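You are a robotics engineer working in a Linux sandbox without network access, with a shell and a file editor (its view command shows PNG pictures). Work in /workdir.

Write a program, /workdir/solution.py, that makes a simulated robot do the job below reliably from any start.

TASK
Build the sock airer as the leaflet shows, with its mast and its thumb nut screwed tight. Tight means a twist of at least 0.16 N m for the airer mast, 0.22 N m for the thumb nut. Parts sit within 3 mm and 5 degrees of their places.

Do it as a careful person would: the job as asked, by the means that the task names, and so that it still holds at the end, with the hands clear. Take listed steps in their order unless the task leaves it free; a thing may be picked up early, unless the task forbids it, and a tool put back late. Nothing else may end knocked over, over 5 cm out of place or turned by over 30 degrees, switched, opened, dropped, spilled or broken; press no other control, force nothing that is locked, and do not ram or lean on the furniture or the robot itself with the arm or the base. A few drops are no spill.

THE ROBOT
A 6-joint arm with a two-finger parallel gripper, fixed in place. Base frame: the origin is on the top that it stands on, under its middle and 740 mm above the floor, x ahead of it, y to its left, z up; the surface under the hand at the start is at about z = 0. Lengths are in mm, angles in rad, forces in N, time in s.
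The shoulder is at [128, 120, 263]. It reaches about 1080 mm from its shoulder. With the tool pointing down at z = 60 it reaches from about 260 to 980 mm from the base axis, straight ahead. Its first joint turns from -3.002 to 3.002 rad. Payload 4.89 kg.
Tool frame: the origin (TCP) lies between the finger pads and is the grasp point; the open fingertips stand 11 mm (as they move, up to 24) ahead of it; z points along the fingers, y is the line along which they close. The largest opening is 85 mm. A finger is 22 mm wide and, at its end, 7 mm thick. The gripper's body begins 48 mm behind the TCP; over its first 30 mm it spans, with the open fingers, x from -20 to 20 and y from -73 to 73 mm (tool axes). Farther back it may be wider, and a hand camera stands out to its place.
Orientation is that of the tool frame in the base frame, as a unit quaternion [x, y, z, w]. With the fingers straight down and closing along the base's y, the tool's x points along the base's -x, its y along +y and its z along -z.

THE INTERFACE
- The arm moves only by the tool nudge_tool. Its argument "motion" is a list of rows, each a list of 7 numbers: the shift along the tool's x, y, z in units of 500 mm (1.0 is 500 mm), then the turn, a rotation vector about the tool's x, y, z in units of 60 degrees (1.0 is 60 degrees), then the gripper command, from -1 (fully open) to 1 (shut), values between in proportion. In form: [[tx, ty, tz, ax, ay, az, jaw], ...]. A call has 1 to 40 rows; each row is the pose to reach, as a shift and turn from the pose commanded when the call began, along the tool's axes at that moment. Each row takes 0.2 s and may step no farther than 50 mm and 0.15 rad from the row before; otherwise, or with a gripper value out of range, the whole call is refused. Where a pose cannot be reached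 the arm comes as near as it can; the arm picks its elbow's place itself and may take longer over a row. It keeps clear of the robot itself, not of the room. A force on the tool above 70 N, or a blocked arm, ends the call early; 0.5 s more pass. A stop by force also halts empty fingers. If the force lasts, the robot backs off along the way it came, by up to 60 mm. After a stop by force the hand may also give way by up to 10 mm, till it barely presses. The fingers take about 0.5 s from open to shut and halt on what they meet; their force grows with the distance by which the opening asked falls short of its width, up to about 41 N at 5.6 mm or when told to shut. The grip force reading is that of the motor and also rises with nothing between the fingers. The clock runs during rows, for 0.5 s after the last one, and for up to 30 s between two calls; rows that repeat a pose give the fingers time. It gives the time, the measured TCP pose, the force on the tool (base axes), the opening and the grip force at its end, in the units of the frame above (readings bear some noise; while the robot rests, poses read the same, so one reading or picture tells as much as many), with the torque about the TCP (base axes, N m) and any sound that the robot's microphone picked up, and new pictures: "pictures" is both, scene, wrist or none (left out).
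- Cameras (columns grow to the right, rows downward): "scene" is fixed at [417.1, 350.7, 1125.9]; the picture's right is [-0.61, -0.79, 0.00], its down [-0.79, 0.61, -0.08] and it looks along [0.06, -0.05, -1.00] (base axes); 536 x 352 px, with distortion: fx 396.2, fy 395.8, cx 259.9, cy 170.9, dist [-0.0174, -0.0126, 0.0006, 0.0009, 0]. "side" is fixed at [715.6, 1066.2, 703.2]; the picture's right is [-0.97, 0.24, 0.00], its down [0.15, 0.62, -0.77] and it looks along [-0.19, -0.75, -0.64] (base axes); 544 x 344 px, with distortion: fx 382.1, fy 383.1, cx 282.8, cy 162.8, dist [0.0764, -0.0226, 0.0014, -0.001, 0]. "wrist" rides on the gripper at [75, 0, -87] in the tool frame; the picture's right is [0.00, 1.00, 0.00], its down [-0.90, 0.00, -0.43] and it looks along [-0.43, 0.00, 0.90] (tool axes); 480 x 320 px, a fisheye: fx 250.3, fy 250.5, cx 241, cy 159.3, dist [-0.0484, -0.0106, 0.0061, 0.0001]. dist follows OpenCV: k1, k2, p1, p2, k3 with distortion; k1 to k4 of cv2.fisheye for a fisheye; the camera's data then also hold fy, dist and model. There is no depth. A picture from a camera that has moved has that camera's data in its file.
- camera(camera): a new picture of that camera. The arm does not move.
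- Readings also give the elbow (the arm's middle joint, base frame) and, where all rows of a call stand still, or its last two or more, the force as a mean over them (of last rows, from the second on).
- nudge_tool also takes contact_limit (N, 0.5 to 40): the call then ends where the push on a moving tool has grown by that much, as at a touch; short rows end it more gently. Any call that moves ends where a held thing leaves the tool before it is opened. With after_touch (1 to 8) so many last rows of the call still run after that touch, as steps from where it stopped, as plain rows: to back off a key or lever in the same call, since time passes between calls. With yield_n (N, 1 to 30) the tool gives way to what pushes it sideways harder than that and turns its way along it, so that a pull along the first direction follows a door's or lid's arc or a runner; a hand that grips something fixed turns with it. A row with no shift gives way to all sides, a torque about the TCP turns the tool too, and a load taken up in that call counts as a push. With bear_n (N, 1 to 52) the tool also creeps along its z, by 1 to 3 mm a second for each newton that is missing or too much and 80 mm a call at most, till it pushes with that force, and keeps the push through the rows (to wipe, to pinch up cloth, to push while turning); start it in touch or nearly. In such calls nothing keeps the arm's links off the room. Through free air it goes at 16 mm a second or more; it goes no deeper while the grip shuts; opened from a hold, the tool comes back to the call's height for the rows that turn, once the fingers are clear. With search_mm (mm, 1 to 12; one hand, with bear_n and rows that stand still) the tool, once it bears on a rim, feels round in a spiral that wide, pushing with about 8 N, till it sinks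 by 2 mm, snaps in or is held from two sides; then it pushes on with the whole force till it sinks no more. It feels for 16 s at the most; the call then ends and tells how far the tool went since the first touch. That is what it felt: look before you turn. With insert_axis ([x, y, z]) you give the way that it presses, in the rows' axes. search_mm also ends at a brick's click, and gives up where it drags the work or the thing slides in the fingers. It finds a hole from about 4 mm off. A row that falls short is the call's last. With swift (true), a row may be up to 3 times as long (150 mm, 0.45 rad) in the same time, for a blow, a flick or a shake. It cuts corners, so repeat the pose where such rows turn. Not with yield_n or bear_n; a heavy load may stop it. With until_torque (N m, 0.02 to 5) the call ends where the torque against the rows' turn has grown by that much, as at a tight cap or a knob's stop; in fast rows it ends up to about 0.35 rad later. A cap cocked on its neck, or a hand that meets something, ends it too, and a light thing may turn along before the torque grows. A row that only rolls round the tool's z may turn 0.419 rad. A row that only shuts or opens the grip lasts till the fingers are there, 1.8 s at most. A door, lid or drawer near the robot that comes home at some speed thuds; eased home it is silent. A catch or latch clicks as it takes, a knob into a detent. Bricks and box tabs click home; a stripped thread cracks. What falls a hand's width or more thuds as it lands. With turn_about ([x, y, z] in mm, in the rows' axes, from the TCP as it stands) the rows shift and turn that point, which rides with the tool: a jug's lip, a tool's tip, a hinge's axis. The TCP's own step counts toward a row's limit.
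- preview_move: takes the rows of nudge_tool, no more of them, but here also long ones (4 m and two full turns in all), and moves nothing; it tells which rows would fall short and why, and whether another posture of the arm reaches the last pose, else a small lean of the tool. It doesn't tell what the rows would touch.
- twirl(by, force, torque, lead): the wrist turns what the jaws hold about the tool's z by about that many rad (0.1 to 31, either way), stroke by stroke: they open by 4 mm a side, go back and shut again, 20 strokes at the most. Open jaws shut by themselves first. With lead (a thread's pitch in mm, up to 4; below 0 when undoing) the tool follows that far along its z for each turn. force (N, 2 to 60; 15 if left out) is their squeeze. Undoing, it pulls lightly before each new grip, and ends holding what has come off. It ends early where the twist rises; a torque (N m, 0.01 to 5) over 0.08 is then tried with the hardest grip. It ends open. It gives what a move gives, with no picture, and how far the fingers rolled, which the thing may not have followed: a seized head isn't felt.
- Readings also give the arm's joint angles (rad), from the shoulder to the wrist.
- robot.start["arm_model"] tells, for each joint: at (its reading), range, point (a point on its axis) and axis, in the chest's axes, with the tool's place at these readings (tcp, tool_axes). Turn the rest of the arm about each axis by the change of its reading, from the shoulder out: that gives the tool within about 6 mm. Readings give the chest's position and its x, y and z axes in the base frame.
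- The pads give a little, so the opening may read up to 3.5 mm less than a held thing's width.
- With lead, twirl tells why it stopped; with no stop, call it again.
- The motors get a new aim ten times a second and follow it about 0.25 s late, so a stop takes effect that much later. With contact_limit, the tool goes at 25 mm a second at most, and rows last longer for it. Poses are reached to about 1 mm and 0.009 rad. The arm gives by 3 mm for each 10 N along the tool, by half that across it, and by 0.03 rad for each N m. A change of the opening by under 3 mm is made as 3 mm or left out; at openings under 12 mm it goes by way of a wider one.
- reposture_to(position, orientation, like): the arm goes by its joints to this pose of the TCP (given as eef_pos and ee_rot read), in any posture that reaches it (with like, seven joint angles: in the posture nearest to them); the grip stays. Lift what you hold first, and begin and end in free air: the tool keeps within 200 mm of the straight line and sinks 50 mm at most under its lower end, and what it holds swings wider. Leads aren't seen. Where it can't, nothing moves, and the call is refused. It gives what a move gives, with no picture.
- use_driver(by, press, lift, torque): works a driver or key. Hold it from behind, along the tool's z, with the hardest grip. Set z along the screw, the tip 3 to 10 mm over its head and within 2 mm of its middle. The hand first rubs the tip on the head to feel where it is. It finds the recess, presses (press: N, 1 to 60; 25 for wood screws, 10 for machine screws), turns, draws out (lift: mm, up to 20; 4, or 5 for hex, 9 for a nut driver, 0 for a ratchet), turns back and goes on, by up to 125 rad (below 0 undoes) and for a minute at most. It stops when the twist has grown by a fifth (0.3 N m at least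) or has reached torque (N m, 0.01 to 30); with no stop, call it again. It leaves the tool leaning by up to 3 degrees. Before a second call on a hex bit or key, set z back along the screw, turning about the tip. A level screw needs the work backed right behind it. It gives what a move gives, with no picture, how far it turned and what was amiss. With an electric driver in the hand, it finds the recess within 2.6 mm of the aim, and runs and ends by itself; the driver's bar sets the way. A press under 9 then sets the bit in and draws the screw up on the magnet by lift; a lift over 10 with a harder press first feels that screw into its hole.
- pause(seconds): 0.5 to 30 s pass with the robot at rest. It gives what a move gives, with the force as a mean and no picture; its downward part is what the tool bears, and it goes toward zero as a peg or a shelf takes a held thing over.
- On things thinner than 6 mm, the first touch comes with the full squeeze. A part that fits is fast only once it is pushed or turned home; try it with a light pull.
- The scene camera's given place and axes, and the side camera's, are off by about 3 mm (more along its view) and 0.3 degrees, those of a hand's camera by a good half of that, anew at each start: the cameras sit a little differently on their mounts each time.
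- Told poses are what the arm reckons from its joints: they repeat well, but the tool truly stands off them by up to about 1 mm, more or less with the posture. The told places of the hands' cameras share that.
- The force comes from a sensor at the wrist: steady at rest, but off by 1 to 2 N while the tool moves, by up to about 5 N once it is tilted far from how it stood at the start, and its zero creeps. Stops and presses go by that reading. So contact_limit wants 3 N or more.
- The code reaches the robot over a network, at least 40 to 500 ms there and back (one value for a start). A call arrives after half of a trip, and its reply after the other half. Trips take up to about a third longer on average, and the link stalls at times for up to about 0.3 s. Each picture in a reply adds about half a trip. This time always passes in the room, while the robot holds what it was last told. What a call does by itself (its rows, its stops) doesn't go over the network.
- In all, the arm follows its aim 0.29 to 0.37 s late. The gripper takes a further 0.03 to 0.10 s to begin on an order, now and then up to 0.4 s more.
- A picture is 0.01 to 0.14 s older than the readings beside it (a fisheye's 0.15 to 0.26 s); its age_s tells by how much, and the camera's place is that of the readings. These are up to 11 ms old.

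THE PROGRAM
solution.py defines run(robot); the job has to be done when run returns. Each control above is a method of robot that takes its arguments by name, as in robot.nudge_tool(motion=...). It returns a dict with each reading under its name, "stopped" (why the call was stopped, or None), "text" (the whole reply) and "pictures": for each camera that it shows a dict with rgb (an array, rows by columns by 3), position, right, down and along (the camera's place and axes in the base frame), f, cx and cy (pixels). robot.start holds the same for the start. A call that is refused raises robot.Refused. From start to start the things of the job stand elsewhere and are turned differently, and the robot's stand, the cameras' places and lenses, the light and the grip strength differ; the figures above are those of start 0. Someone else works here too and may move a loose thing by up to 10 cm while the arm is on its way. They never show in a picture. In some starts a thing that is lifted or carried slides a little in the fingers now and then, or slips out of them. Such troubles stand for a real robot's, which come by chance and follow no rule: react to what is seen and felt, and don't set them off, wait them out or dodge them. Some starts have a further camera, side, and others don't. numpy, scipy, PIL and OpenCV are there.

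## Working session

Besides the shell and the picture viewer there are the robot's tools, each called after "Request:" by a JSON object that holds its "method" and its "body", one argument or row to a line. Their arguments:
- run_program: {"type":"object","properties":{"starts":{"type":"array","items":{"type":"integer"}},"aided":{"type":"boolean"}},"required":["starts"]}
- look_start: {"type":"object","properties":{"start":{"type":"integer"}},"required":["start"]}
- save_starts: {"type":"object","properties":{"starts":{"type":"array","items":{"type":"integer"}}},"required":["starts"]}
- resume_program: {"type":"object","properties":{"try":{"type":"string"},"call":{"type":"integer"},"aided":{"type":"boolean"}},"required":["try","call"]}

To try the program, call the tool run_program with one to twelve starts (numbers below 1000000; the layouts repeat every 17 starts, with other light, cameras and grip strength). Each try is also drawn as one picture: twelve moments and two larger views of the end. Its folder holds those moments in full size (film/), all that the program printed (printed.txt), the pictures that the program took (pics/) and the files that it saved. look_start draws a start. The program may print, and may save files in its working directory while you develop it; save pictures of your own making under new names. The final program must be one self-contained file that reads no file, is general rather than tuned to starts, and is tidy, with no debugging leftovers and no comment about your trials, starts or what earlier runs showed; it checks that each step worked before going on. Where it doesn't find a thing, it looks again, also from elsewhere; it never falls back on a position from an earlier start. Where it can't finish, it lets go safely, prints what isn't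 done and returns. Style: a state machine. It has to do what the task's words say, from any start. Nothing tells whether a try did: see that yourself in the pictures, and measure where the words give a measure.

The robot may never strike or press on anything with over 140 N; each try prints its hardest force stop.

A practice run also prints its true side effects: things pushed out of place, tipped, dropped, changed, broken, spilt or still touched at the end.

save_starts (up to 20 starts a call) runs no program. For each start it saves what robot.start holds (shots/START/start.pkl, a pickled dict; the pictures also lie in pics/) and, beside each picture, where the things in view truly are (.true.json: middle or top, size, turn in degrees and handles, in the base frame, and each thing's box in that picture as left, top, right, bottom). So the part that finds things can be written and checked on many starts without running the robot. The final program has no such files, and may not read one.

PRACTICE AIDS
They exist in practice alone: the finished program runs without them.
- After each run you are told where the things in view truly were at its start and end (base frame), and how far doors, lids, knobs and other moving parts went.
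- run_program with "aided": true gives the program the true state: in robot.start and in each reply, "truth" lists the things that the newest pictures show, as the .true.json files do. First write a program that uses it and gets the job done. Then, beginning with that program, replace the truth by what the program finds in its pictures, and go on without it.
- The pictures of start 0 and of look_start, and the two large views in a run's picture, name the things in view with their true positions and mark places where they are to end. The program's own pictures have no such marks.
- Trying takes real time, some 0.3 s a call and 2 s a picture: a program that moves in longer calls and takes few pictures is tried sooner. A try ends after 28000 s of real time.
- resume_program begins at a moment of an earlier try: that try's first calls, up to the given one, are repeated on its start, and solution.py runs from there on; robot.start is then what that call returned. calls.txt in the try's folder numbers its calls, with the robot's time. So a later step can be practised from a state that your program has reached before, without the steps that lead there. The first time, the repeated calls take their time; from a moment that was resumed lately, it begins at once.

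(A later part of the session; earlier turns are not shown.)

```bash
cd /workdir; cat inject.txt; wc -l src/*.py; grep -H -E "DROP|OUTCOME" runs/047_start*/log.txt | cut -c1-200
```

```text
e5.py    97 src/debug.py
   126 src/hand.py
   528 src/job.py
   154 src/kin.py
   372 src/parts.py
   411 src/plan.py
   340 src/vision.py
    52 src/x_arm.py
     1 src/x_model.py
    13 src/x_util.py
  2094 total
runs/047_start10/log.txt:  DROP dish at r 115 z 108 arms 0 view 17 -> r 162 z 11 tilt 0 frame [-167. -136.]
runs/047_start10/log.txt:  OUTCOME ok 1 DROP dish at r 115 z 108 arms 0 view 17 -> r 162 z 11 tilt 0 frame [-167. -136.]
runs/047_start10/log.txt:  DROP mast at r 177 z 116 arms 0 view 34 -> r 169 z 15 tilt 93 frame [  96. -233.]
runs/047_start10/log.txt:  OUTCOME ok 1 DROP mast at r 177 z 116 arms 0 view 34 -> r 169 z 15 tilt 93 frame [  96. -233.]
runs/047_start10/log.txt:  DROP crown at r 121 z 255 arms 0 view 54 -> r 148 z 12 tilt 180 frame [-142.  -48.]
runs/047_start10/log.txt:  OUTCOME ok 3 DROP crown at r 121 z 255 arms 0 view 54 -> r 148 z 12 tilt 180 frame [-142.  -48.]
runs/047_start10/log.txt:  DROP arm at r 107 z 320 arms 5 view 101 -> r 91 z 21 tilt 84 frame [ 76. -56.]
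runs/047_start10/log.txt:  OUTCOME FAIL 14 DROP arm at r 107 z 320 arms 5 view 101 -> r 91 z 21 tilt 84 frame [ 76. -56.] | call 380 | now r 289 z 4 tilt 90 frame [-166. -340.]
runs/047_start10/log.txt:  DROP disc at r 149 z 265 arms 5 view 181 -> unseen
runs/047_start10/log.txt:  OUTCOME ok 1 DROP disc at r 149 z 265 arms 5 view 181 -> unseen
runs/047_start10/log.txt:  DROP nut at r 79 z 266 arms 5 view 198 -> r 112 z 13 tilt 180 frame [9. 9.]
runs/047_start10/log.txt:  OUTCOME ok 3 DROP nut at r 79 z 266 arms 5 view 198 -> r 112 z 13 tilt 180 frame [9. 9.]
runs/047_start11/log.txt:  DROP dish at r 131 z 107 arms 0 view 17 -> r 172 z 11 tilt 0 frame [-78. -73.]
runs/047_start11/log.txt:  OUTCOME ok 1 DROP dish at r 131 z 107 arms 0 view 17 -> r 172 z 11 tilt 0 frame [-78. -73.]
runs/047_start11/log.txt:  DROP crown at r 51 z 275 arms 0 view 41 -> r 60 z 39 tilt 0 frame [ -73. -215.]
runs/047_start11/log.txt:  OUTCOME ok 1 DROP crown at r 51 z 275 arms 0 view 41 -> r 60 z 39 tilt 0 frame [ -73. -215.]
runs/047_start11/log.txt:  DROP arm at r 199 z 320 arms 1 view 62 -> r 146 z 4 tilt 90 frame [ 102. -148.]
runs/047_start11/log.txt:  DROP arm at r 128 z 320 arms 2 view 74 -> r 252 z 4 tilt 90 frame [122. -24.]
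runs/047_start11/log.txt:  DROP arm at r 72 z 320 arms 3 view 104 -> r 92 z 23 tilt 88 frame [ -81. -169.]
runs/047_start11/log.txt:  OUTCOME ok 4 DROP arm at r 128 z 320 arms 2 view 74 -> r 252 z 4 tilt 90 frame [122. -24.]
runs/047_start11/log.txt:  OUTCOME FAIL 14 DROP arm at r 72 z 320 arms 3 view 104 -> r 92 z 23 tilt 88 frame [ -81. -169.] | call 351 | now r 241 z 21 tilt 0 frame [ 199. -341.]
runs/047_start11/log.txt:  OUTCOME ok 6 DROP arm at r 199 z 320 arms 1 view 62 -> r 146 z 4 tilt 90 frame [ 102. -148.]
runs/047_start11/log.txt:  DROP disc at r 134 z 320 arms 5 view 189 -> r 143 z 4 tilt 180 frame [  78. -128.]
runs/047_start11/log.txt:  OUTCOME ok 1 DROP disc at r 134 z 320 arms 5 view 189 -> r 143 z 4 tilt 180 frame [  78. -128.]
runs/047_start11/log.txt:  DROP nut at r 175 z 320 arms 5 view 206 -> r 248 z 13 tilt 180 frame [-132.  -15.]
runs/047_start11/log.txt:  OUTCOME ok 3 DROP nut at r 175 z 320 arms 5 view 206 -> r 248 z 13 tilt 180 frame [-132.  -15.]
runs/047_start12/log.txt:  DROP mast at r 174 z 122 arms 0 view 23 -> r 205 z 15 tilt 93 frame [-138. -321.]
runs/047_start12/log.txt:  OUTCOME ok 2 DROP mast at r 174 z 122 arms 0 view 23 -> r 205 z 15 tilt 93 frame [-138. -321.]
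runs/047_start12/log.txt:  DROP crown at r 116 z 320 arms 0 view 43 -> r 149 z 12 tilt 0 frame [ 34. -94.]
runs/047_start12/log.txt:  OUTCOME ok 2 DROP crown at r 116 z 320 arms 0 view 43 -> r 149 z 12 tilt 0 frame [ 34. -94.]
runs/047_start12/log.txt:  DROP arm at r 59 z 263 arms 1 view 77 -> r 102 z 19 tilt 90 frame [  22. -143.]
runs/047_start12/log.txt:  OUTCOME FAIL 14 DROP arm at r 59 z 263 arms 1 view 77 -> r 102 z 19 tilt 90 frame [  22. -143.] | call 253 | now r 102 z 19 tilt 90 frame [  22. -143.]
runs/047_start12/log.txt:  DROP arm at r 123 z 320 arms 2 view 303 -> r 329 z 4 tilt 90 frame [-157.   10.]
runs/047_start12/log.txt:  DROP arm at r 60 z 320 arms 2 view 330 -> r 151 z 4 tilt 90 frame [ -44. -127.]
runs/047_start12/log.txt:  OUTCOME ok 3 DROP arm at r 123 z 320 arms 2 view 303 -> r 329 z 4 tilt 90 frame [-157.   10.]
runs/047_start12/log.txt:  OUTCOME FAIL 9 DROP arm at r 60 z 320 arms 2 view 330 -> r 151 z 4 tilt 90 frame [ -44. -127.] | call 823 | now r 238 z 21 tilt 0 frame [-100.  -61.]
runs/047_start12/log.txt:  DROP disc at r 162 z 320 arms 4 view 436 -> r 233 z 4 tilt 0 frame [104. -13.]
runs/047_start12/log.txt:  OUTCOME ok 1 DROP disc at r 162 z 320 arms 4 view 436 -> r 233 z 4 tilt 0 frame [104. -13.]
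runs/047_start12/log.txt:  DROP nut at r 128 z 273 arms 4 view 453 -> r 219 z 13 tilt 180 frame [157. -49.]
runs/047_start12/log.txt:  OUTCOME ok 3 DROP nut at r 128 z 273 arms 4 view 453 -> r 219 z 13 tilt 180 frame [157. -49.]
runs/047_start13/log.txt:  DROP dish at r 98 z 105 arms 0 view 15 -> r 131 z 18 tilt 7 frame [ -11. -147.]
runs/047_start13/log.txt:  OUTCOME ok 1 DROP dish at r 98 z 105 arms 0 view 15 -> r 131 z 18 tilt 7 frame [ -11. -147.]
runs/047_start13/log.txt:  DROP mast at r 132 z 140 arms 0 view 32 -> r 107 z 15 tilt 93 frame [ -19. -124.]
runs/047_start13/log.txt:  OUTCOME ok 2 DROP mast at r 132 z 140 arms 0 view 32 -> r 107 z 15 tilt 93 frame [ -19. -124.]
runs/047_start13/log.txt:  DROP crown at r 92 z 269 arms 0 view 50 -> r 104 z 12 tilt 0 frame [ -53. -123.]
runs/047_start13/log.txt:  OUTCOME ok 1 DROP crown at r 92 z 269 arms 0 view 50 -> r 104 z 12 tilt 0 frame [ -53. -123.]
runs/047_start13/log.txt:  DROP arm at r 64 z 320 arms 1 view 69 -> r 125 z 36 tilt 90 frame [-26. 105.]
runs/047_start13/log.txt:  DROP arm at r 120 z 320 arms 1 view 77 -> r 310 z 4 tilt 90 frame [-131. -314.]
runs/047_start13/log.txt:  DROP arm at r 108 z 320 arms 1 view 85 -> r 160 z 17 tilt 135 frame [-84. 134.]
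runs/047_start13/log.txt:  DROP arm at r 197 z 320 arms 2 view 96 -> r 309 z 4 tilt 90 frame [-131. -314.]
runs/047_start13/log.txt:  OUTCOME ok 2 DROP arm at r 120 z 320 arms 1 view 77 -> r 310 z 4 tilt 90 frame [-131. -314.]
runs/047_start13/log.txt:  OUTCOME ok 3 DROP arm at r 197 z 320 arms 2 view 96 -> r 309 z 4 tilt 90 frame [-131. -314.]
runs/047_start13/log.txt:  OUTCOME ok 3 DROP arm at r 64 z 320 arms 1 view 69 -> r 125 z 36 tilt 90 frame [-26. 105.]
runs/047_start13/log.txt:  OUTCOME FAIL 14 DROP arm at r 108 z 320 arms 1 view 85 -> r 160 z 17 tilt 135 frame [-84. 134.] | call 305 | now r 160 z 17 tilt 135 frame [-84. 134.]
runs/047_start13/log.txt:  DROP disc at r 183 z 320 arms 5 view 206 -> r 183 z 4 tilt 0 frame [144. -48.]
runs/047_start13/log.txt:  OUTCOME ok 1 DROP disc at r 183 z 320 arms 5 view 206 -> r 183 z 4 tilt 0 frame [144. -48.]
runs/047_start13/log.txt:  DROP nut at r 164 z 269 arms 5 view 221 -> r 180 z 13 tilt 180 frame [ 122. -103.]
runs/047_start13/log.txt:  OUTCOME ok 3 DROP nut at r 164 z 269 arms 5 view 221 -> r 180 z 13 tilt 180 frame [ 122. -103.]
runs/047_start14/log.txt:  DROP dish at r 145 z 106 arms 0 view 17 -> r 194 z 17 tilt 5 frame [ -90. -163.]
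runs/047_start14/log.txt:  OUTCOME ok 1 DROP dish at r 145 z 106 arms 0 view 17 -> r 194 z 17 tilt 5 frame [ -90. -163.]
runs/047_start14/log.txt:  DROP mast at r 124 z 111 arms 0 view 47 -> r 107 z 31 tilt 88 frame [161. -67.]
runs/047_start14/log.txt:  OUTCOME ok 2 DROP mast at r 124 z 111 arms 0 view 47 -> r 107 z 31 tilt 88 frame [161. -67.]
runs/047_start14/log.txt:  DROP crown at r 213 z 268 arms 0 view 67 -> r 241 z 29 tilt 90 frame [-161.   60.]
runs/047_start14/log.txt:  OUTCOME FAIL 14 DROP crown at r 213 z 268 arms 0 view 67 -> r 241 z 29 tilt 90 frame [-161.   60.] | call 192 | now r 241 z 29 tilt 90 frame [-161.   60.]
runs/047_start15/log.txt:  DROP dish at r 101 z 105 arms 0 view 17 -> r 141 z 11 tilt 0 frame [-181. -146.]
runs/047_start15/log.txt:  OUTCOME ok 1 DROP dish at r 101 z 105 arms 0 view 17 -> r 141 z 11 tilt 0 frame [-181. -146.]
runs/047_start15/log.txt:  DROP arm at r 107 z 320 arms 3 view 57 -> r 158 z 4 tilt 90 frame [102. -97.]
runs/047_start15/log.txt:  DROP arm at r 127 z 320 arms 4 view 87 -> r 265 z 9 tilt 90 frame [200.  -9.]
runs/047_start15/log.txt:  OUTCOME ok 4 DROP arm at r 107 z 320 arms 3 view 57 -> r 158 z 4 tilt 90 frame [102. -97.]
runs/047_start15/log.txt:  OUTCOME ok 10 DROP arm at r 127 z 320 arms 4 view 87 -> r 265 z 9 tilt 90 frame [200.  -9.]
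runs/047_start15/log.txt:  DROP disc at r 195 z 320 arms 6 view 218 -> r 190 z 4 tilt 0 frame [  65. -230.]
runs/047_start15/log.txt:  OUTCOME ok 1 DROP disc at r 195 z 320 arms 6 view 218 -> r 190 z 4 tilt 0 frame [  65. -230.]
runs/047_start15/log.txt:  DROP nut at r 135 z 320 arms 6 view 235 -> r 193 z 17 tilt 90 frame [38. 86.]
runs/047_start15/log.txt:  OUTCOME ok 6 DROP nut at r 135 z 320 arms 6 view 235 -> r 193 z 17 tilt 90 frame [38. 86.]
runs/047_start16/log.txt:  DROP mast at r 117 z 163 arms 0 view 21 -> r 164 z 15 tilt 93 frame [ 90. -52.]
runs/047_start16/log.txt:  OUTCOME ok 1 DROP mast at r 117 z 163 arms 0 view 21 -> r 164 z 15 tilt 93 frame [ 90. -52.]
runs/047_start16/log.txt:  DROP arm at r 47 z 320 arms 0 view 45 -> r 234 z 4 tilt 90 frame [122.  17.]
runs/047_start16/log.txt:  DROP arm at r 67 z 320 arms 1 view 75 -> r 187 z 4 tilt 90 frame [ 145. -214.]
runs/047_start16/log.txt:  OUTCOME ok 4 DROP arm at r 67 z 320 arms 1 view 75 -> r 187 z 4 tilt 90 frame [ 145. -214.]
runs/047_start16/log.txt:  OUTCOME ok 4 DROP arm at r 47 z 320 arms 0 view 45 -> r 234 z 4 tilt 90 frame [122.  17.]
runs/047_start16/log.txt:  DROP disc at r 151 z 320 arms 6 view 141 -> r 195 z 4 tilt 0 frame [-40.  36.]
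runs/047_start16/log.txt:  OUTCOME ok 1 DROP disc at r 151 z 320 arms 6 view 141 -> r 195 z 4 tilt 0 frame [-40.  36.]
runs/047_start16/log.txt:  DROP nut at r 99 z 320 arms 6 view 158 -> r 148 z 13 tilt 180 frame [  41. -288.]
runs/047_start16/log.txt:  OUTCOME ok 3 DROP nut at r 99 z 320 arms 6 view 158 -> r 148 z 13 tilt 180 frame [  41. -288.]
runs/047_start8/log.txt:  DROP mast at r 87 z 119 arms 0 view 23 -> r 133 z 15 tilt 93 frame [ 152. -125.]
runs/047_start8/log.txt:  OUTCOME ok 1 DROP mast at r 87 z 119 arms 0 view 23 -> r 133 z 15 tilt 93 frame [ 152. -125.]
runs/047_start8/log.txt:  DROP crown at r 134 z 320 arms 0 view 43 -> r 147 z 12 tilt 180 frame [-79.  13.]
runs/047_start8/log.txt:  OUTCOME ok 3 DROP crown at r 134 z 320 arms 0 view 43 -> r 147 z 12 tilt 180 frame [-79.  13.]
runs/047_start8/log.txt:  DROP arm at r 99 z 320 arms 0 view 64 -> r 226 z 18 tilt 136 frame [244. 103.]
runs/047_start8/log.txt:  DROP arm at r 129 z 320 arms 1 view 94 -> r 184 z 10 tilt 106 frame [ 159. -190.]
runs/047_start8/log.txt:  DROP arm at r 171 z 320 arms 1 view 120 -> r 138 z 4 tilt 90 frame [-74. -54.]
runs/047_start8/log.txt:  DROP arm at r 197 z 320 arms 1 view 128 -> r 153 z 4 tilt 90 frame [-82. -83.]
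runs/047_start8/log.txt:  OUTCOME ok 3 DROP arm at r 197 z 320 arms 1 view 128 -> r 153 z 4 tilt 90 frame [-82. -83.]
runs/047_start8/log.txt:  OUTCOME ok 3 DROP arm at r 171 z 320 arms 1 view 120 -> r 138 z 4 tilt 90 frame [-74. -54.]
runs/047_start8/log.txt:  OUTCOME ok 4 DROP arm at r 99 z 320 arms 0 view 64 -> r 226 z 18 tilt 136 frame [244. 103.]
runs/047_start8/log.txt:  OUTCOME FAIL 13 DROP arm at r 129 z 320 arms 1 view 94 -> r 184 z 10 tilt 106 frame [ 159. -190.] | call 304 | now r 473 z 21 tilt 0 frame [-141. -459.]
runs/047_start8/log.txt:  DROP disc at r 79 z 320 arms 5 view 268 -> r 107 z 4 tilt 0 frame [-42. -44.]
runs/047_start8/log.txt:  OUTCOME ok 2 DROP disc at r 79 z 320 arms 5 view 268 -> r 107 z 4 tilt 0 frame [-42. -44.]
runs/047_start8/log.txt:  DROP nut at r 136 z 320 arms 5 view 287 -> r 138 z 13 tilt 180 frame [  85. -171.]
runs/047_start8/log.txt:  OUTCOME ok 3 DROP nut at r 136 z 320 arms 5 view 287 -> r 138 z 13 tilt 180 frame [  85. -171.]
runs/047_start9/log.txt:  DROP dish at r 102 z 105 arms 0 view 17 -> r 142 z 11 tilt 0 frame [ -82. -157.]
runs/047_start9/log.txt:  OUTCOME ok 1 DROP dish at r 102 z 105 arms 0 view 17 -> r 142 z 11 tilt 0 frame [ -82. -157.]
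runs/047_start9/log.txt:  DROP mast at r 162 z 170 arms 0 view 35 -> r 168 z 18 tilt 91 frame [ 196. -150.]
runs/047_start9/log.txt:  OUTCOME ok 4 DROP mast at r 162 z 170 arms 0 view 35 -> r 168 z 18 tilt 91 frame [ 196. -150.]
runs/047_start9/log.txt:  DROP arm at r 175 z 320 arms 2 view 82 -> r 261 z 7 tilt 98 frame [251.  67.]
runs/047_start9/log.txt:  DROP arm at r 58 z 254 arms 3 view 93 -> r 196 z 24 tilt 177 frame [-148.  -29.]
runs/047_start9/log.txt:  OUTCOME ok 4 DROP arm at r 175 z 320 arms 2 view 82 -> r 261 z 7 tilt 98 frame [251.  67.]
runs/047_start9/log.txt:  OUTCOME ok 6 DROP arm at r 58 z 254 arms 3 view 93 -> r 196 z 24 tilt 177 frame [-148.  -29.]
runs/047_start9/log.txt:  DROP disc at r 89 z 320 arms 6 view 169 -> r 108 z 4 tilt 180 frame [  51. -197.]
runs/047_start9/log.txt:  OUTCOME ok 3 DROP disc at r 89 z 320 arms 6 view 169 -> r 108 z 4 tilt 180 frame [  51. -197.]
runs/047_start9/log.txt:  DROP nut at r 217 z 262 arms 6 view 188 -> r 112 z 17 tilt 90 frame [46. 22.]
runs/047_start9/log.txt:  OUTCOME FAIL 14 DROP nut at r 217 z 262 arms 6 view 188 -> r 112 z 17 tilt 90 frame [46. 22.] | call 628 | now r 112 z 17 tilt 90 frame [46. 22.]
```

```bash
cd /workdir; cat src/job.py
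```

```text
# ---------------------------------------------------------------- the job

@dataclass
class Fitting:
    """How a part goes on: heights of its origin when set down and of the rim that it has to pass, the height
    from which it is let go, the force and width of its search, and how far the hand stands back to see past it."""
    height: float
    rim: float
    drop: float
    force: float
    width: float
    peek: float = 0.0


@dataclass
class Thread:
    """How a part is screwed on: the TCP's height over its origin, and the twist to give it, in N m."""
    hold: float
    opening: float
    torque: float


FITTINGS = {DISH: Fitting(SEAT[DISH], STUD_TOP, 3, 6, 3, 35), MAST: Fitting(42, STUD_TOP, 2, 8, 4),
            CROWN: Fitting(SEAT[CROWN], MAST_TOP, 3, 6, 3), ARM: Fitting(SEAT[ARM], SEAT[ARM] + TANG, 4, 4, 2, 15),
            DISC: Fitting(SEAT[DISC], MAST_TOP, 2, 5, 3), NUT: Fitting(225, MAST_TOP, 2, 6, 3)}
THREADS = {MAST: Thread(144, 40, 0.24), NUT: Thread(28, 48, 0.3)}
FAN = [(500, swing) for swing in (-0.6, -0.3, 0, 0.3, 0.6)] + [(720, 0.15), (720, -0.15)]
AWKWARD, TRIES_PER_GRASP, PATIENCE = 4.0, 3, 14


State = Enum("State", "SURVEY CALIBRATE CHOOSE SEEK LOOK GRASP SET_ASIDE AIM INSERT RELEASE CHECK SCREW "
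                      "RECOVER GIVE_UP DONE")


class Missing(Trouble):
    """A part is not where it was."""

    def __init__(self, part):
        super().__init__(f"the {part.kind.name} is not where it was")
        self.part = part


class Job:
    """The state machine. Each state is the method of its name and gives the next state."""

    def __init__(self, robot):
        self.robot, self.hand = robot, Hand(robot)
        self.room = Room(self.hand.kinematics)
        self.part, self.missing = self.room.foot, None
        self.grip, self.seat, self.aside = None, None, False
        self.surveyed, self.shunned, self.vain_places, self.moved_aside = [], [], [], set()
        self.misses = self.vain_searches = 0

    def run(self):
        state = State.SURVEY
        while state is not State.DONE:
            try:
                state = getattr(self, state.name.lower())()
            except (Trouble, self.robot.Refused) as trouble:
                print(f"{state.name.lower()}, {self.part.kind.name}: {trouble}")
                state = self.after(trouble, state)

    def after(self, trouble, state):
        """The state that deals with a trouble."""
        self.part.troubles += 1
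        if state is State.GIVE_UP:
            return State.DONE
        if isinstance(trouble, Slipped) and state is State.INSERT:
            return State.RELEASE
        if isinstance(trouble, Slipped):
            self.part.pose = self.load_pose().at_height(0)
            self.missing = None if self.part.kind is ARM else self.part
        elif isinstance(trouble, Missing):
            self.missing = trouble.part
        elif isinstance(trouble, OutOfReach) and state in (State.LOOK, State.GRASP) and self.grip:
            self.shunned.append(self.grip)
        elif state in (State.AIM, State.INSERT):
            self.misses += 1
            self.aside = self.aside or self.misses >= TRIES_PER_GRASP
        return State.RECOVER if self.part.troubles < PATIENCE else State.GIVE_UP

    # ------------------------------------------------------------ moving and looking

    def space(self, opening=None):
        if self.hand.holding:
            return self.room.space(self.grip.width, self.part, self.grip.pose.inv())
        return self.room.space(opening or self.hand.opening)

    def go(self, goal, opening=None):
        """Takes the hand to a pose by a clear way."""
        route = self.space(opening).route(self.hand.pose, goal)
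        if route is None:
            raise Trouble("there is no clear way")
        if opening and not self.hand.holding:
            self.hand.opening = opening
        self.hand.move(*route)

    def rise(self):
        self.hand.move(self.space().way_up(self.hand.pose, SKY)[1])

    def over(self, point, height, leans=(0.0,), yaws=YAWS):
        """The easiest pose that points the hand at a place from a height."""
        space, poses = self.space(), [pointing_down(yaw, lean) for lean in leans for yaw in yaws]
        poses = [Pose(point - R[:, 2] * (height - point[2]) / -R[2, 2], R) for R in poses]
        return min(poses, key=lambda pose: space.cost(pose, 3) + 0.1 * pose.gap(self.hand.pose)[1])

    def close_over(self, part):
        self.go(self.over(part.middle, min(part.middle[2] + 135, SKY), (0, 0.5, -0.5)), FULL_OPENING)

    def overview(self, attempt):
        """Views from high up, in a fan round the way to where the scene camera looks. They differ by attempt."""
        camera, origin = told_camera(self.robot.start["pictures"]["scene"]), self.hand.kinematics.origin
        way = bearing(camera.p - camera.R[:, 2] * camera.p[2] / camera.R[2, 2] - origin) + (0, 0.15, -0.15)[attempt % 3]
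        views = [self.hand.scene_view()]
        for reach, swing in FAN:
            R = pointing_down(way + swing + (-1) ** attempt * math.pi / 2)
            pose = Pose(origin + reach * heading(way + swing), R).at_height(SKY)
            if self.space().cost(pose, 3) < 2:
                self.go(pose, NARROW_OPENING)
                views += [self.hand.wrist_view()] + ([self.hand.scene_view()] if abs(swing) > 0.5 else [])
        return views

    def load_pose(self):
        return self.hand.pose @ self.grip.pose.inv()

    def unhidden(self, view, part):
        """A view without the load, and without what stands higher than a part."""
        bodies = [other.pose(other.kind.points) for other in self.room.others(part)
                  if other.pose.p[2] > part.pose.p[2] + 9 and not (self.hand.holding and other is self.part)]
        if self.hand.holding and part is not self.part:
            bodies.append(self.load_pose()(self.part.kind.points))
        return view.without(bodies)

    def sightings(self, views, part, last=None):
        """Where some views suggest that a part lies. The likeliest come first, those at other parts' places last."""
        def rank(score, seen, view):
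            near_last = last is not None and math.hypot(*(seen.middle - last.p)[:2]) < 200
            taken = any(other.covers(seen.middle) for other in others)
            return np.linalg.norm(seen.middle - view.camera.p) / 3000 - score - 0.2 * near_last + 0.5 * taken

        room, others = self.room, self.room.others(part)
        twins = [other.pose(other.kind.points) for other in others if other.kind is part.kind]
        others = [other for other in others if not (other.fitted and (part.fitted or other.pose.p[2] > 100))]
        found = [(score, Part(part.kind, pose), view) for view in views for level in room.tiers(part.kind)
                 for score, pose in spot(view.without(twins), part.kind, level)]
        return [room.rested(seen) for _, seen, _ in sorted(found, key=lambda option: rank(*option))
                if room.can_bear(seen.middle)]

    def lay_out(self):
        """Places the parts and the furniture from the survey's views. Only small parts may stay unfound."""
        racks = find_racks(self.surveyed, self.hand.kinematics.origin)
        if len(racks) < 2:
            raise Trouble("the racks of arms were not found")
        for part in self.room.parts:
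            part.pose = None
        self.room.furnish(racks, self.surveyed)
        for part in self.room.parts:
            part.pose = part.pose or next(iter(self.sightings(self.surveyed, part)), None)
        if self.room.foot.pose is None:
            raise Trouble("the foot was not found")

    def recognise(self, part, view, known=True):
        """Measures a loose part in a close view, where it was or wherever else near there that view shows it.

        Gives how far it was off, sideways.
        """
        clear, before, least = self.unhidden(view, part), part.middle, 0.42 if part.kind is MAST else 0.58
        fit = fit_loose(clear, part.kind, part.pose, self.room.levels)
        if part.kind is not ARM and not (known and fit.good(least + 0.12)):
            guesses = [pose for pose in self.sightings([view], part) if math.dist(pose(part.kind.middle), before) < 140]
            guesses = guesses[:16 if part.kind in TIPPING else 3]
            fit = best_fit([fit] + [fit_loose(clear, part.kind, guess, self.room.levels) for guess in guesses])
        if not fit.good(least):
            raise Missing(part)
        part.pose = fit.pose
        return math.hypot(*(part.middle - before)[:2])

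    def views_round(self, point):
        """Views of a place from up to four sides, each from as near as there is room."""
        def cost(pose):
            x, y, z = (pose @ mount).inv()(point)
            aside = math.hypot(0.5 * math.atan2(x, z), math.atan2(y, z) + 0.15)
            return space.cost(pose, 2) + 10 * aside ** 2 if aside < 0.45 else BLOCKED

        views, space, mount = [], self.space(FULL_OPENING), self.hand.mount
        turns = [pointing_down(yaw, lean) for lean in (0, 0.3, -0.3, 0.6, -0.6) for yaw in YAWS]
        for side in self.hand.kinematics.swivel(point) + YAWS[3::6]:
            for height in (240, 320, 400):
                eye = Pose(point + 120 * heading(side)).at_height(height).p
                pose = min((Pose(eye - R @ mount.p, R) for R in turns), key=cost)
                if cost(pose) < 2.5:
                    self.go(pose, FULL_OPENING)
                    views.append(self.hand.wrist_view())
                    break
        return views

    def confirm(self, part, guess):
        """Looks closely at a place where a part may lie."""
        if part is self.room.foot:
            self.room.move_airer(guess.p)
            self.go(self.over(part.middle, SKY), FULL_OPENING)
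            return self.measure_airer(self.hand.wrist_view())
        part.pose = guess
        if part.kind is not ARM:
            self.close_over(part)
            return self.recognise(part, self.hand.wrist_view(), known=False)
        twins = [other.pose(ARM.shape.edges[:, 0]) for other in self.room.others(part) if other.kind is ARM]
        fit = fit_fallen_arm([view.without(twins) for view in self.views_round(part.middle)], guess)
        if not (fit.good(0.58) and self.room.can_bear(fit.pose(BAR_MIDDLE))):
            raise Missing(part)
        part.pose = fit.pose

    def measure_airer(self, view):
        foot = self.room.foot
        fit = fit_shape(self.unhidden(view, foot), FOOT.shape, foot.pose, (15, 15, 0, 0, 0, 0))
        if not fit.good():
            raise Missing(foot)
        self.room.move_airer(fit.pose.p)

    def measure_crown(self, view):
        crown = self.room.crown
        shape = crown_shape(tuple(self.room.open_pockets()))
        fit = fit_shape(self.unhidden(view, crown), shape, crown.pose, (3, 3, 0.5, 0.03, 0.03, 0.15), NEAR,
                        crown.pose.shifted(12 * UP))
        if not fit.good():
            raise Trouble("the crown is not seen on the mast")
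        self.room.move_crown(fit.pose)

    def measure_load(self, view):
        """Measures the part in the fingers. One that has slid far in them is to be laid down and taken anew."""
        guess = view.tool @ self.grip.pose.inv()
        fit = fit_held(view, self.part.kind, guess)
        if not fit.good():
            raise Trouble("it is not seen in the fingers")
        self.grip = replace(self.grip, pose=fit.pose.inv() @ view.tool)
        if fit.pose.gap(guess)[1] > 0.14:
            self.aside = True
            raise Trouble("it has swung in the fingers")

    def see_seated(self, part, play):
        """Measures a part on the airer, from other sides if it does not show from here."""
        for attempt in range(3):
            if attempt:
                yaw = bearing(self.hand.pose.R[:, 0]) + 2
                self.go(self.over(part.middle, part.pose.p[2] + part.kind.height + 70, yaws=(yaw, yaw + 0.5)))
            view = self.hand.wrist_view()
            fit = fit_seated(self.unhidden(view, part), part.kind, part.pose, play)
            if fit.good():
                return fit
        part.fitted = False
        raise Missing(part)

    # ------------------------------------------------------------ where parts go

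    def seats(self, part):
        """The poses that a part may be set down in, each with a cost."""
        axis = self.room.foot.pose.at_height(FITTINGS[part.kind].height).p
        if part.kind is ARM:
            return self.room.pocket_seats()
        if part.kind is CROWN:
            blind = self.hand.kinematics.swivel(axis)
            return [(0, Pose(axis, turn((blind + pocket_angle(i + 0.5)) * UP))) for i in range(POCKETS)]
        return [(0, Pose(axis, turn(yaw * UP))) for yaw in YAWS]

    def plan_grasp(self):
        """Picks the grasp, and decides whether the part has to be laid down elsewhere first."""
        part, room, near = self.part, self.room, self.hand.pose
        self.aside = self.aside or (part.kind in TIPPING and not part.upright)
        cost, grasp = (BLOCKED, None) if self.aside else room.best_grasp(part, self.seats(part), near, self.shunned)
        if cost >= BLOCKED or (cost > AWKWARD and part.kind is not ARM and part not in self.moved_aside):
            other_cost, other = room.best_grasp(part, room.resting_places(part), near, self.shunned, rough=True)
            if other_cost < cost - 2:
                self.aside, grasp = True, other
        self.grip = grasp

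    def height_over_seat(self):
        return self.load_pose().p[2] - self.seat.p[2]

    # ------------------------------------------------------------ the states

    def survey(self):
        """Finds the kit and what stands round it."""
        hand, origin = self.hand, self.hand.kinematics.origin
        hand.move(Pose(origin + 430 * heading(bearing(hand.pose.p - origin)), hand.pose.R).at_height(SKY))
        self.surveyed += self.overview(self.room.foot.troubles)
        self.lay_out()
        return State.CALIBRATE

    def calibrate(self):
        """Finds how the hand's camera sits, from views of the foot from several sides."""
        foot, views = self.room.foot, []
        ahead = self.hand.kinematics.swivel(foot.pose.p)
        for yaw, lean, height in ((1.0, 0, 130), (2.1, -0.3, 200), (3.1, 0.35, 120), (4.2, -0.2, 100), (5.3, 0, 180)):
            pose = self.over(foot.pose.p, height, [lean], [ahead + yaw])
            self.go(pose if self.space().cost(pose, 2) < 2 else self.over(foot.pose.p, height + 30), FULL_OPENING)
            views.append(self.hand.wrist_view())
        places = [fit_shape(view, FOOT.shape, foot.pose, (15, 15, 0, 0, 0, 0)).pose.p for view in views]
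        correction, fit = fit_mount(views, FOOT.shape, Pose(np.median(places, 0)))
        if not fit.good(0.5):
            raise Missing(foot)
        self.hand.mount = self.hand.mount @ correction
        for view in self.surveyed:
            view.camera = view.tool @ self.hand.mount if view.tool else view.camera
        self.lay_out()
        self.room.move_airer(fit.pose.p)
        return State.CHOOSE

    def choose(self):
        """Takes up the next part in the leaflet's order."""
        room = self.room
        loose = [part for part in room.parts if not part.fitted]
        if not loose:
            self.rise()
            return State.DONE
        self.part, self.aside, self.shunned = loose[0], False, []
        if self.part.kind is ARM:
            self.part = min((part for part in loose if part.kind is ARM),
                            key=lambda part: (part.troubles, np.linalg.norm(part.middle - room.foot.pose.p)))
            for later in loose:
                if len(room.open_pockets()) == POCKETS and later.kind is not ARM and later.pose is not None \
                        and later not in self.moved_aside and room.cost_under_arms(later) > AWKWARD:
                    self.part, self.aside = later, True
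        self.missing = self.part if self.part.pose is None else None
        return State.SEEK if self.missing else State.LOOK

    def seek(self):
        """Looks for a missing part from above, then closely at the likeliest places that have not been tried."""
        part, dish, tries = self.missing, self.room.of_kind(DISH)[0], 0
        last, marker = part.pose, dish if part is self.room.foot and dish.fitted else part
        views = self.overview(self.vain_searches)
        for guess in self.sightings(views, marker, last=last):
            place = Part(part.kind, guess).middle
            visits = sum(np.linalg.norm(place - old) < 35 for old in self.vain_places)
            if tries < 4 and visits <= self.vain_searches // 2:
                tries += 1
                self.vain_places.append(place)
                with contextlib.suppress(Trouble):
                    self.confirm(part, guess)
                    self.missing, self.vain_searches, self.vain_places = None, 0, []
                    return self.resume()
        if part is self.room.foot:
            self.room.move_airer(last.p)
        part.pose = last
        self.vain_searches += 1
        if self.vain_searches > 4:
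            return State.GIVE_UP
        raise Trouble(f"the {part.kind.name} is nowhere to be seen")

    def look(self):
        """Measures the part from above, from over its likely grasp if it has one."""
        part = self.part
        if part.kind is ARM and part.troubles:
            self.confirm(part, part.pose)
        self.plan_grasp()
        if self.grip:
            self.go(backed(part.pose @ self.grip.pose, HOVER), self.grip.opening)
        else:
            self.close_over(part)
        if self.recognise(part, self.hand.wrist_view()) > 25:
            raise Trouble("it has moved")
        return State.GRASP

    def grasp(self):
        """Takes the part, after a last look at it between the open fingers."""
        hand, part = self.hand, self.part
        self.plan_grasp()
        if self.grip is None:
            raise Trouble("there is no room to take it")
        tool = part.pose @ self.grip.pose
        self.go(backed(tool, HOVER), self.grip.opening)
        blocked = hand.touch(backed(tool, 4))
        moved = self.recognise(part, hand.wrist_view())
        tool = part.pose @ self.grip.pose
        if moved > 4 or hand.pose.gap(tool)[1] > 0.2:
            raise Trouble("it has moved")
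        if not blocked and hand.touch(tool):
            hand.move(backed(hand.pose, 1))
        if hand.pose.gap(tool)[0] > 3.5 or not hand.shut_on(*self.grip.widths):
            self.shunned.append(self.grip)
            raise Trouble("the fingers did not get round it")
        on_airer = math.hypot(*(part.pose.p - self.room.foot.pose.p)[:2]) < 30
        lifted = hand.pose.shifted(max(LIFT, on_airer * (FITTINGS[part.kind].rim + 10 - part.pose.p[2])) * UP)
        hand.move(lifted, backed(lifted, HOVER - LIFT))
        self.misses = 0
        return State.SET_ASIDE if self.aside else State.AIM

    def set_aside(self):
        """Lays the part down where it is easy to take."""
        hand, part = self.hand, self.part
        self.seat = self.room.best_seat(part, self.grip, self.room.resting_places(part))[1]
        if self.seat is None:
            raise Trouble("there is no room to lay it down")
        tool = self.seat @ self.grip.pose
        self.go(tool.shifted(HOVER * UP))
        for _ in range(2):
            hand.touch(tool.shifted(-2 * UP), 4)
            if self.height_over_seat() < 2:
                break
        if self.height_over_seat() > 30:
            raise Trouble("something is in the way")
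        hand.open_to(self.grip.opening)
        part.pose = self.seat
        part.troubles += 1
        self.moved_aside.add(part)
        hand.move(backed(hand.pose, HOVER))
        return State.CHOOSE if part.troubles < PATIENCE else State.GIVE_UP

    def aim(self):
        """Brings the part over the airer, and measures both in one picture."""
        part, fitting = self.part, FITTINGS[self.part.kind]
        seat = self.room.best_seat(part, self.grip, self.seats(part))[1]
        if seat is None:
            raise Trouble("its seat cannot be reached")
        hover = seat.at_height(fitting.rim + 25) @ self.grip.pose
        upright = Pose(hover.p, turn(shortest_turn(hover.R[:, 2], -UP)) @ hover.R)
        self.go(hover.toward(upright, 0.6) @ Pose(-fitting.peek * EX))
        view = self.hand.wrist_view()
        self.measure_load(view)
        self.measure_airer(view)
        if part.kind is ARM:
            self.measure_crown(view)
        self.seat = self.room.best_seat(part, self.grip, [(cost + option.gap(seat)[1], option)
                                                          for cost, option in self.seats(part)])[1]
        return State.INSERT

    def insert(self):
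        """Lowers the part onto its seat, feeling for the way where it lands on a rim."""
        hand, fitting = self.hand, FITTINGS[self.part.kind]
        home, lead, up = self.seat @ self.grip.pose, self.grip.pose.inv().p, self.seat.R[:, 2]
        over_rim = home.shifted((fitting.rim - fitting.height + 2) * up)
        self.go(over_rim.shifted(15 * UP))
        if hand.touch(over_rim, 6) and hand.pose.gap(over_rim)[0] > 1.5:
            raise Trouble("it meets the rim too early")
        for _ in range(3 if self.part.kind is ARM else 1):
            hand.settle(over_rim, lead, 0.25 if self.part.kind is ARM else 0.5)
            landed = hand.touch(home.shifted(-7 * up), 4)
            if self.height_over_seat() < fitting.rim - fitting.height - 3:
                break
            if self.part.kind is ARM:
                hand.move(hand.pose.shifted(2 * up))
        if not landed:
            raise Trouble("it met no seat")
        for _ in range(3):
            before = self.height_over_seat()
            if before < fitting.drop or hand.search(-up, fitting.force, fitting.width) and self.height_over_seat() < 6:
                return State.RELEASE
            if self.height_over_seat() > before - 1.5:
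                break
        if self.height_over_seat() > fitting.drop + 0.5:
            raise Trouble(f"it stays {self.height_over_seat():.0f} mm over its seat")
        return State.RELEASE

    def release(self):
        hand, part = self.hand, self.part
        hand.open_to(self.grip.opening)
        self.room.build_in(part, self.seat)
        hand.move(backed(hand.pose, 50))
        return State.CHECK

    def check(self):
        """Sees that the part sits where it was put."""
        part = self.part
        fit = self.see_seated(part, 3.0)
        offset = Part(part.kind, fit.pose).middle - part.middle
        if part.kind is CROWN:
            self.room.move_crown(fit.pose)
        if offset[2] > (6 if part.kind is ARM else 4.5) or np.linalg.norm(offset) > 14:
            part.pose, part.fitted = fit.pose, False
            raise Trouble("it has not stayed in its seat")
        return State.SCREW if part.kind in THREADS else State.CHOOSE

    def screw(self):
        """Turns the mast or the nut from above till it is tight."""
        hand, part, thread = self.hand, self.part, THREADS[self.part.kind]
        self.go(self.over(self.room.foot.pose.p, MAST_TOP + 60), thread.opening)
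        self.measure_airer(hand.wrist_view())
        tool = Pose(self.room.foot.pose.p, hand.pose.R).at_height(part.pose.p[2] + thread.hold)
        hand.move(tool.at_height(hand.pose.p[2]))
        if hand.touch(tool) and hand.pose.gap(tool)[0] > 4:
            raise Trouble("the fingers did not get round it")
        hand.settle(tool, np.zeros(3), 0.4)
        for _ in range(5):
            rolled, tight = hand.twirl(31, thread.torque)
            part.pose = part.pose.at_height(max(part.pose.p[2] - PITCH * rolled / (2 * math.pi), SEAT[part.kind]))
            if tight:
                break
        hand.open_to(thread.opening)
        hand.move(hand.pose.at_height(MAST_TOP + 60))
        if not tight:
            raise Trouble("it does not become tight")
        self.measure_airer(hand.wrist_view())
        counted, seen = part.pose.p[2], self.see_seated(part, 0.3).pose.p[2]
        standing = (counted + seen) / 2 - SEAT[part.kind]
        if standing > 2.5:
            raise Trouble(f"it is tight {standing:.0f} mm over its seat")
        part.pose = part.pose.at_height(SEAT[part.kind])
        return State.CHOOSE

    def recover(self):
        """Gets the hand clear after a trouble."""
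        hand = self.hand
        if not hand.holding:
            hand.open_to(max(hand.opening, self.grip.opening if self.grip else FULL_OPENING))
        self.hand.move(self.space().way_up(hand.pose, min(hand.pose.p[2] + HOVER, SKY))[1])
        return State.SEEK if self.missing else self.resume()

    def resume(self):
        """The state that carries the work on."""
        if self.part is self.room.foot:
            return State.CALIBRATE if self.room.fixtures and self.part.pose else State.SURVEY
        if self.hand.holding:
            return State.SET_ASIDE if self.aside else State.AIM
        if self.part.fitted:
            return State.SCREW if self.part.kind in THREADS else State.CHOOSE
        return State.LOOK if self.grip else State.CHOOSE

    def give_up(self):
        print("not done:", ", ".join(part.kind.name for part in self.room.parts if not part.fitted))
        if self.hand.holding:
            self.set_aside()
        self.rise()
        return State.DONE


def run(robot):
    Job(robot).run()
```

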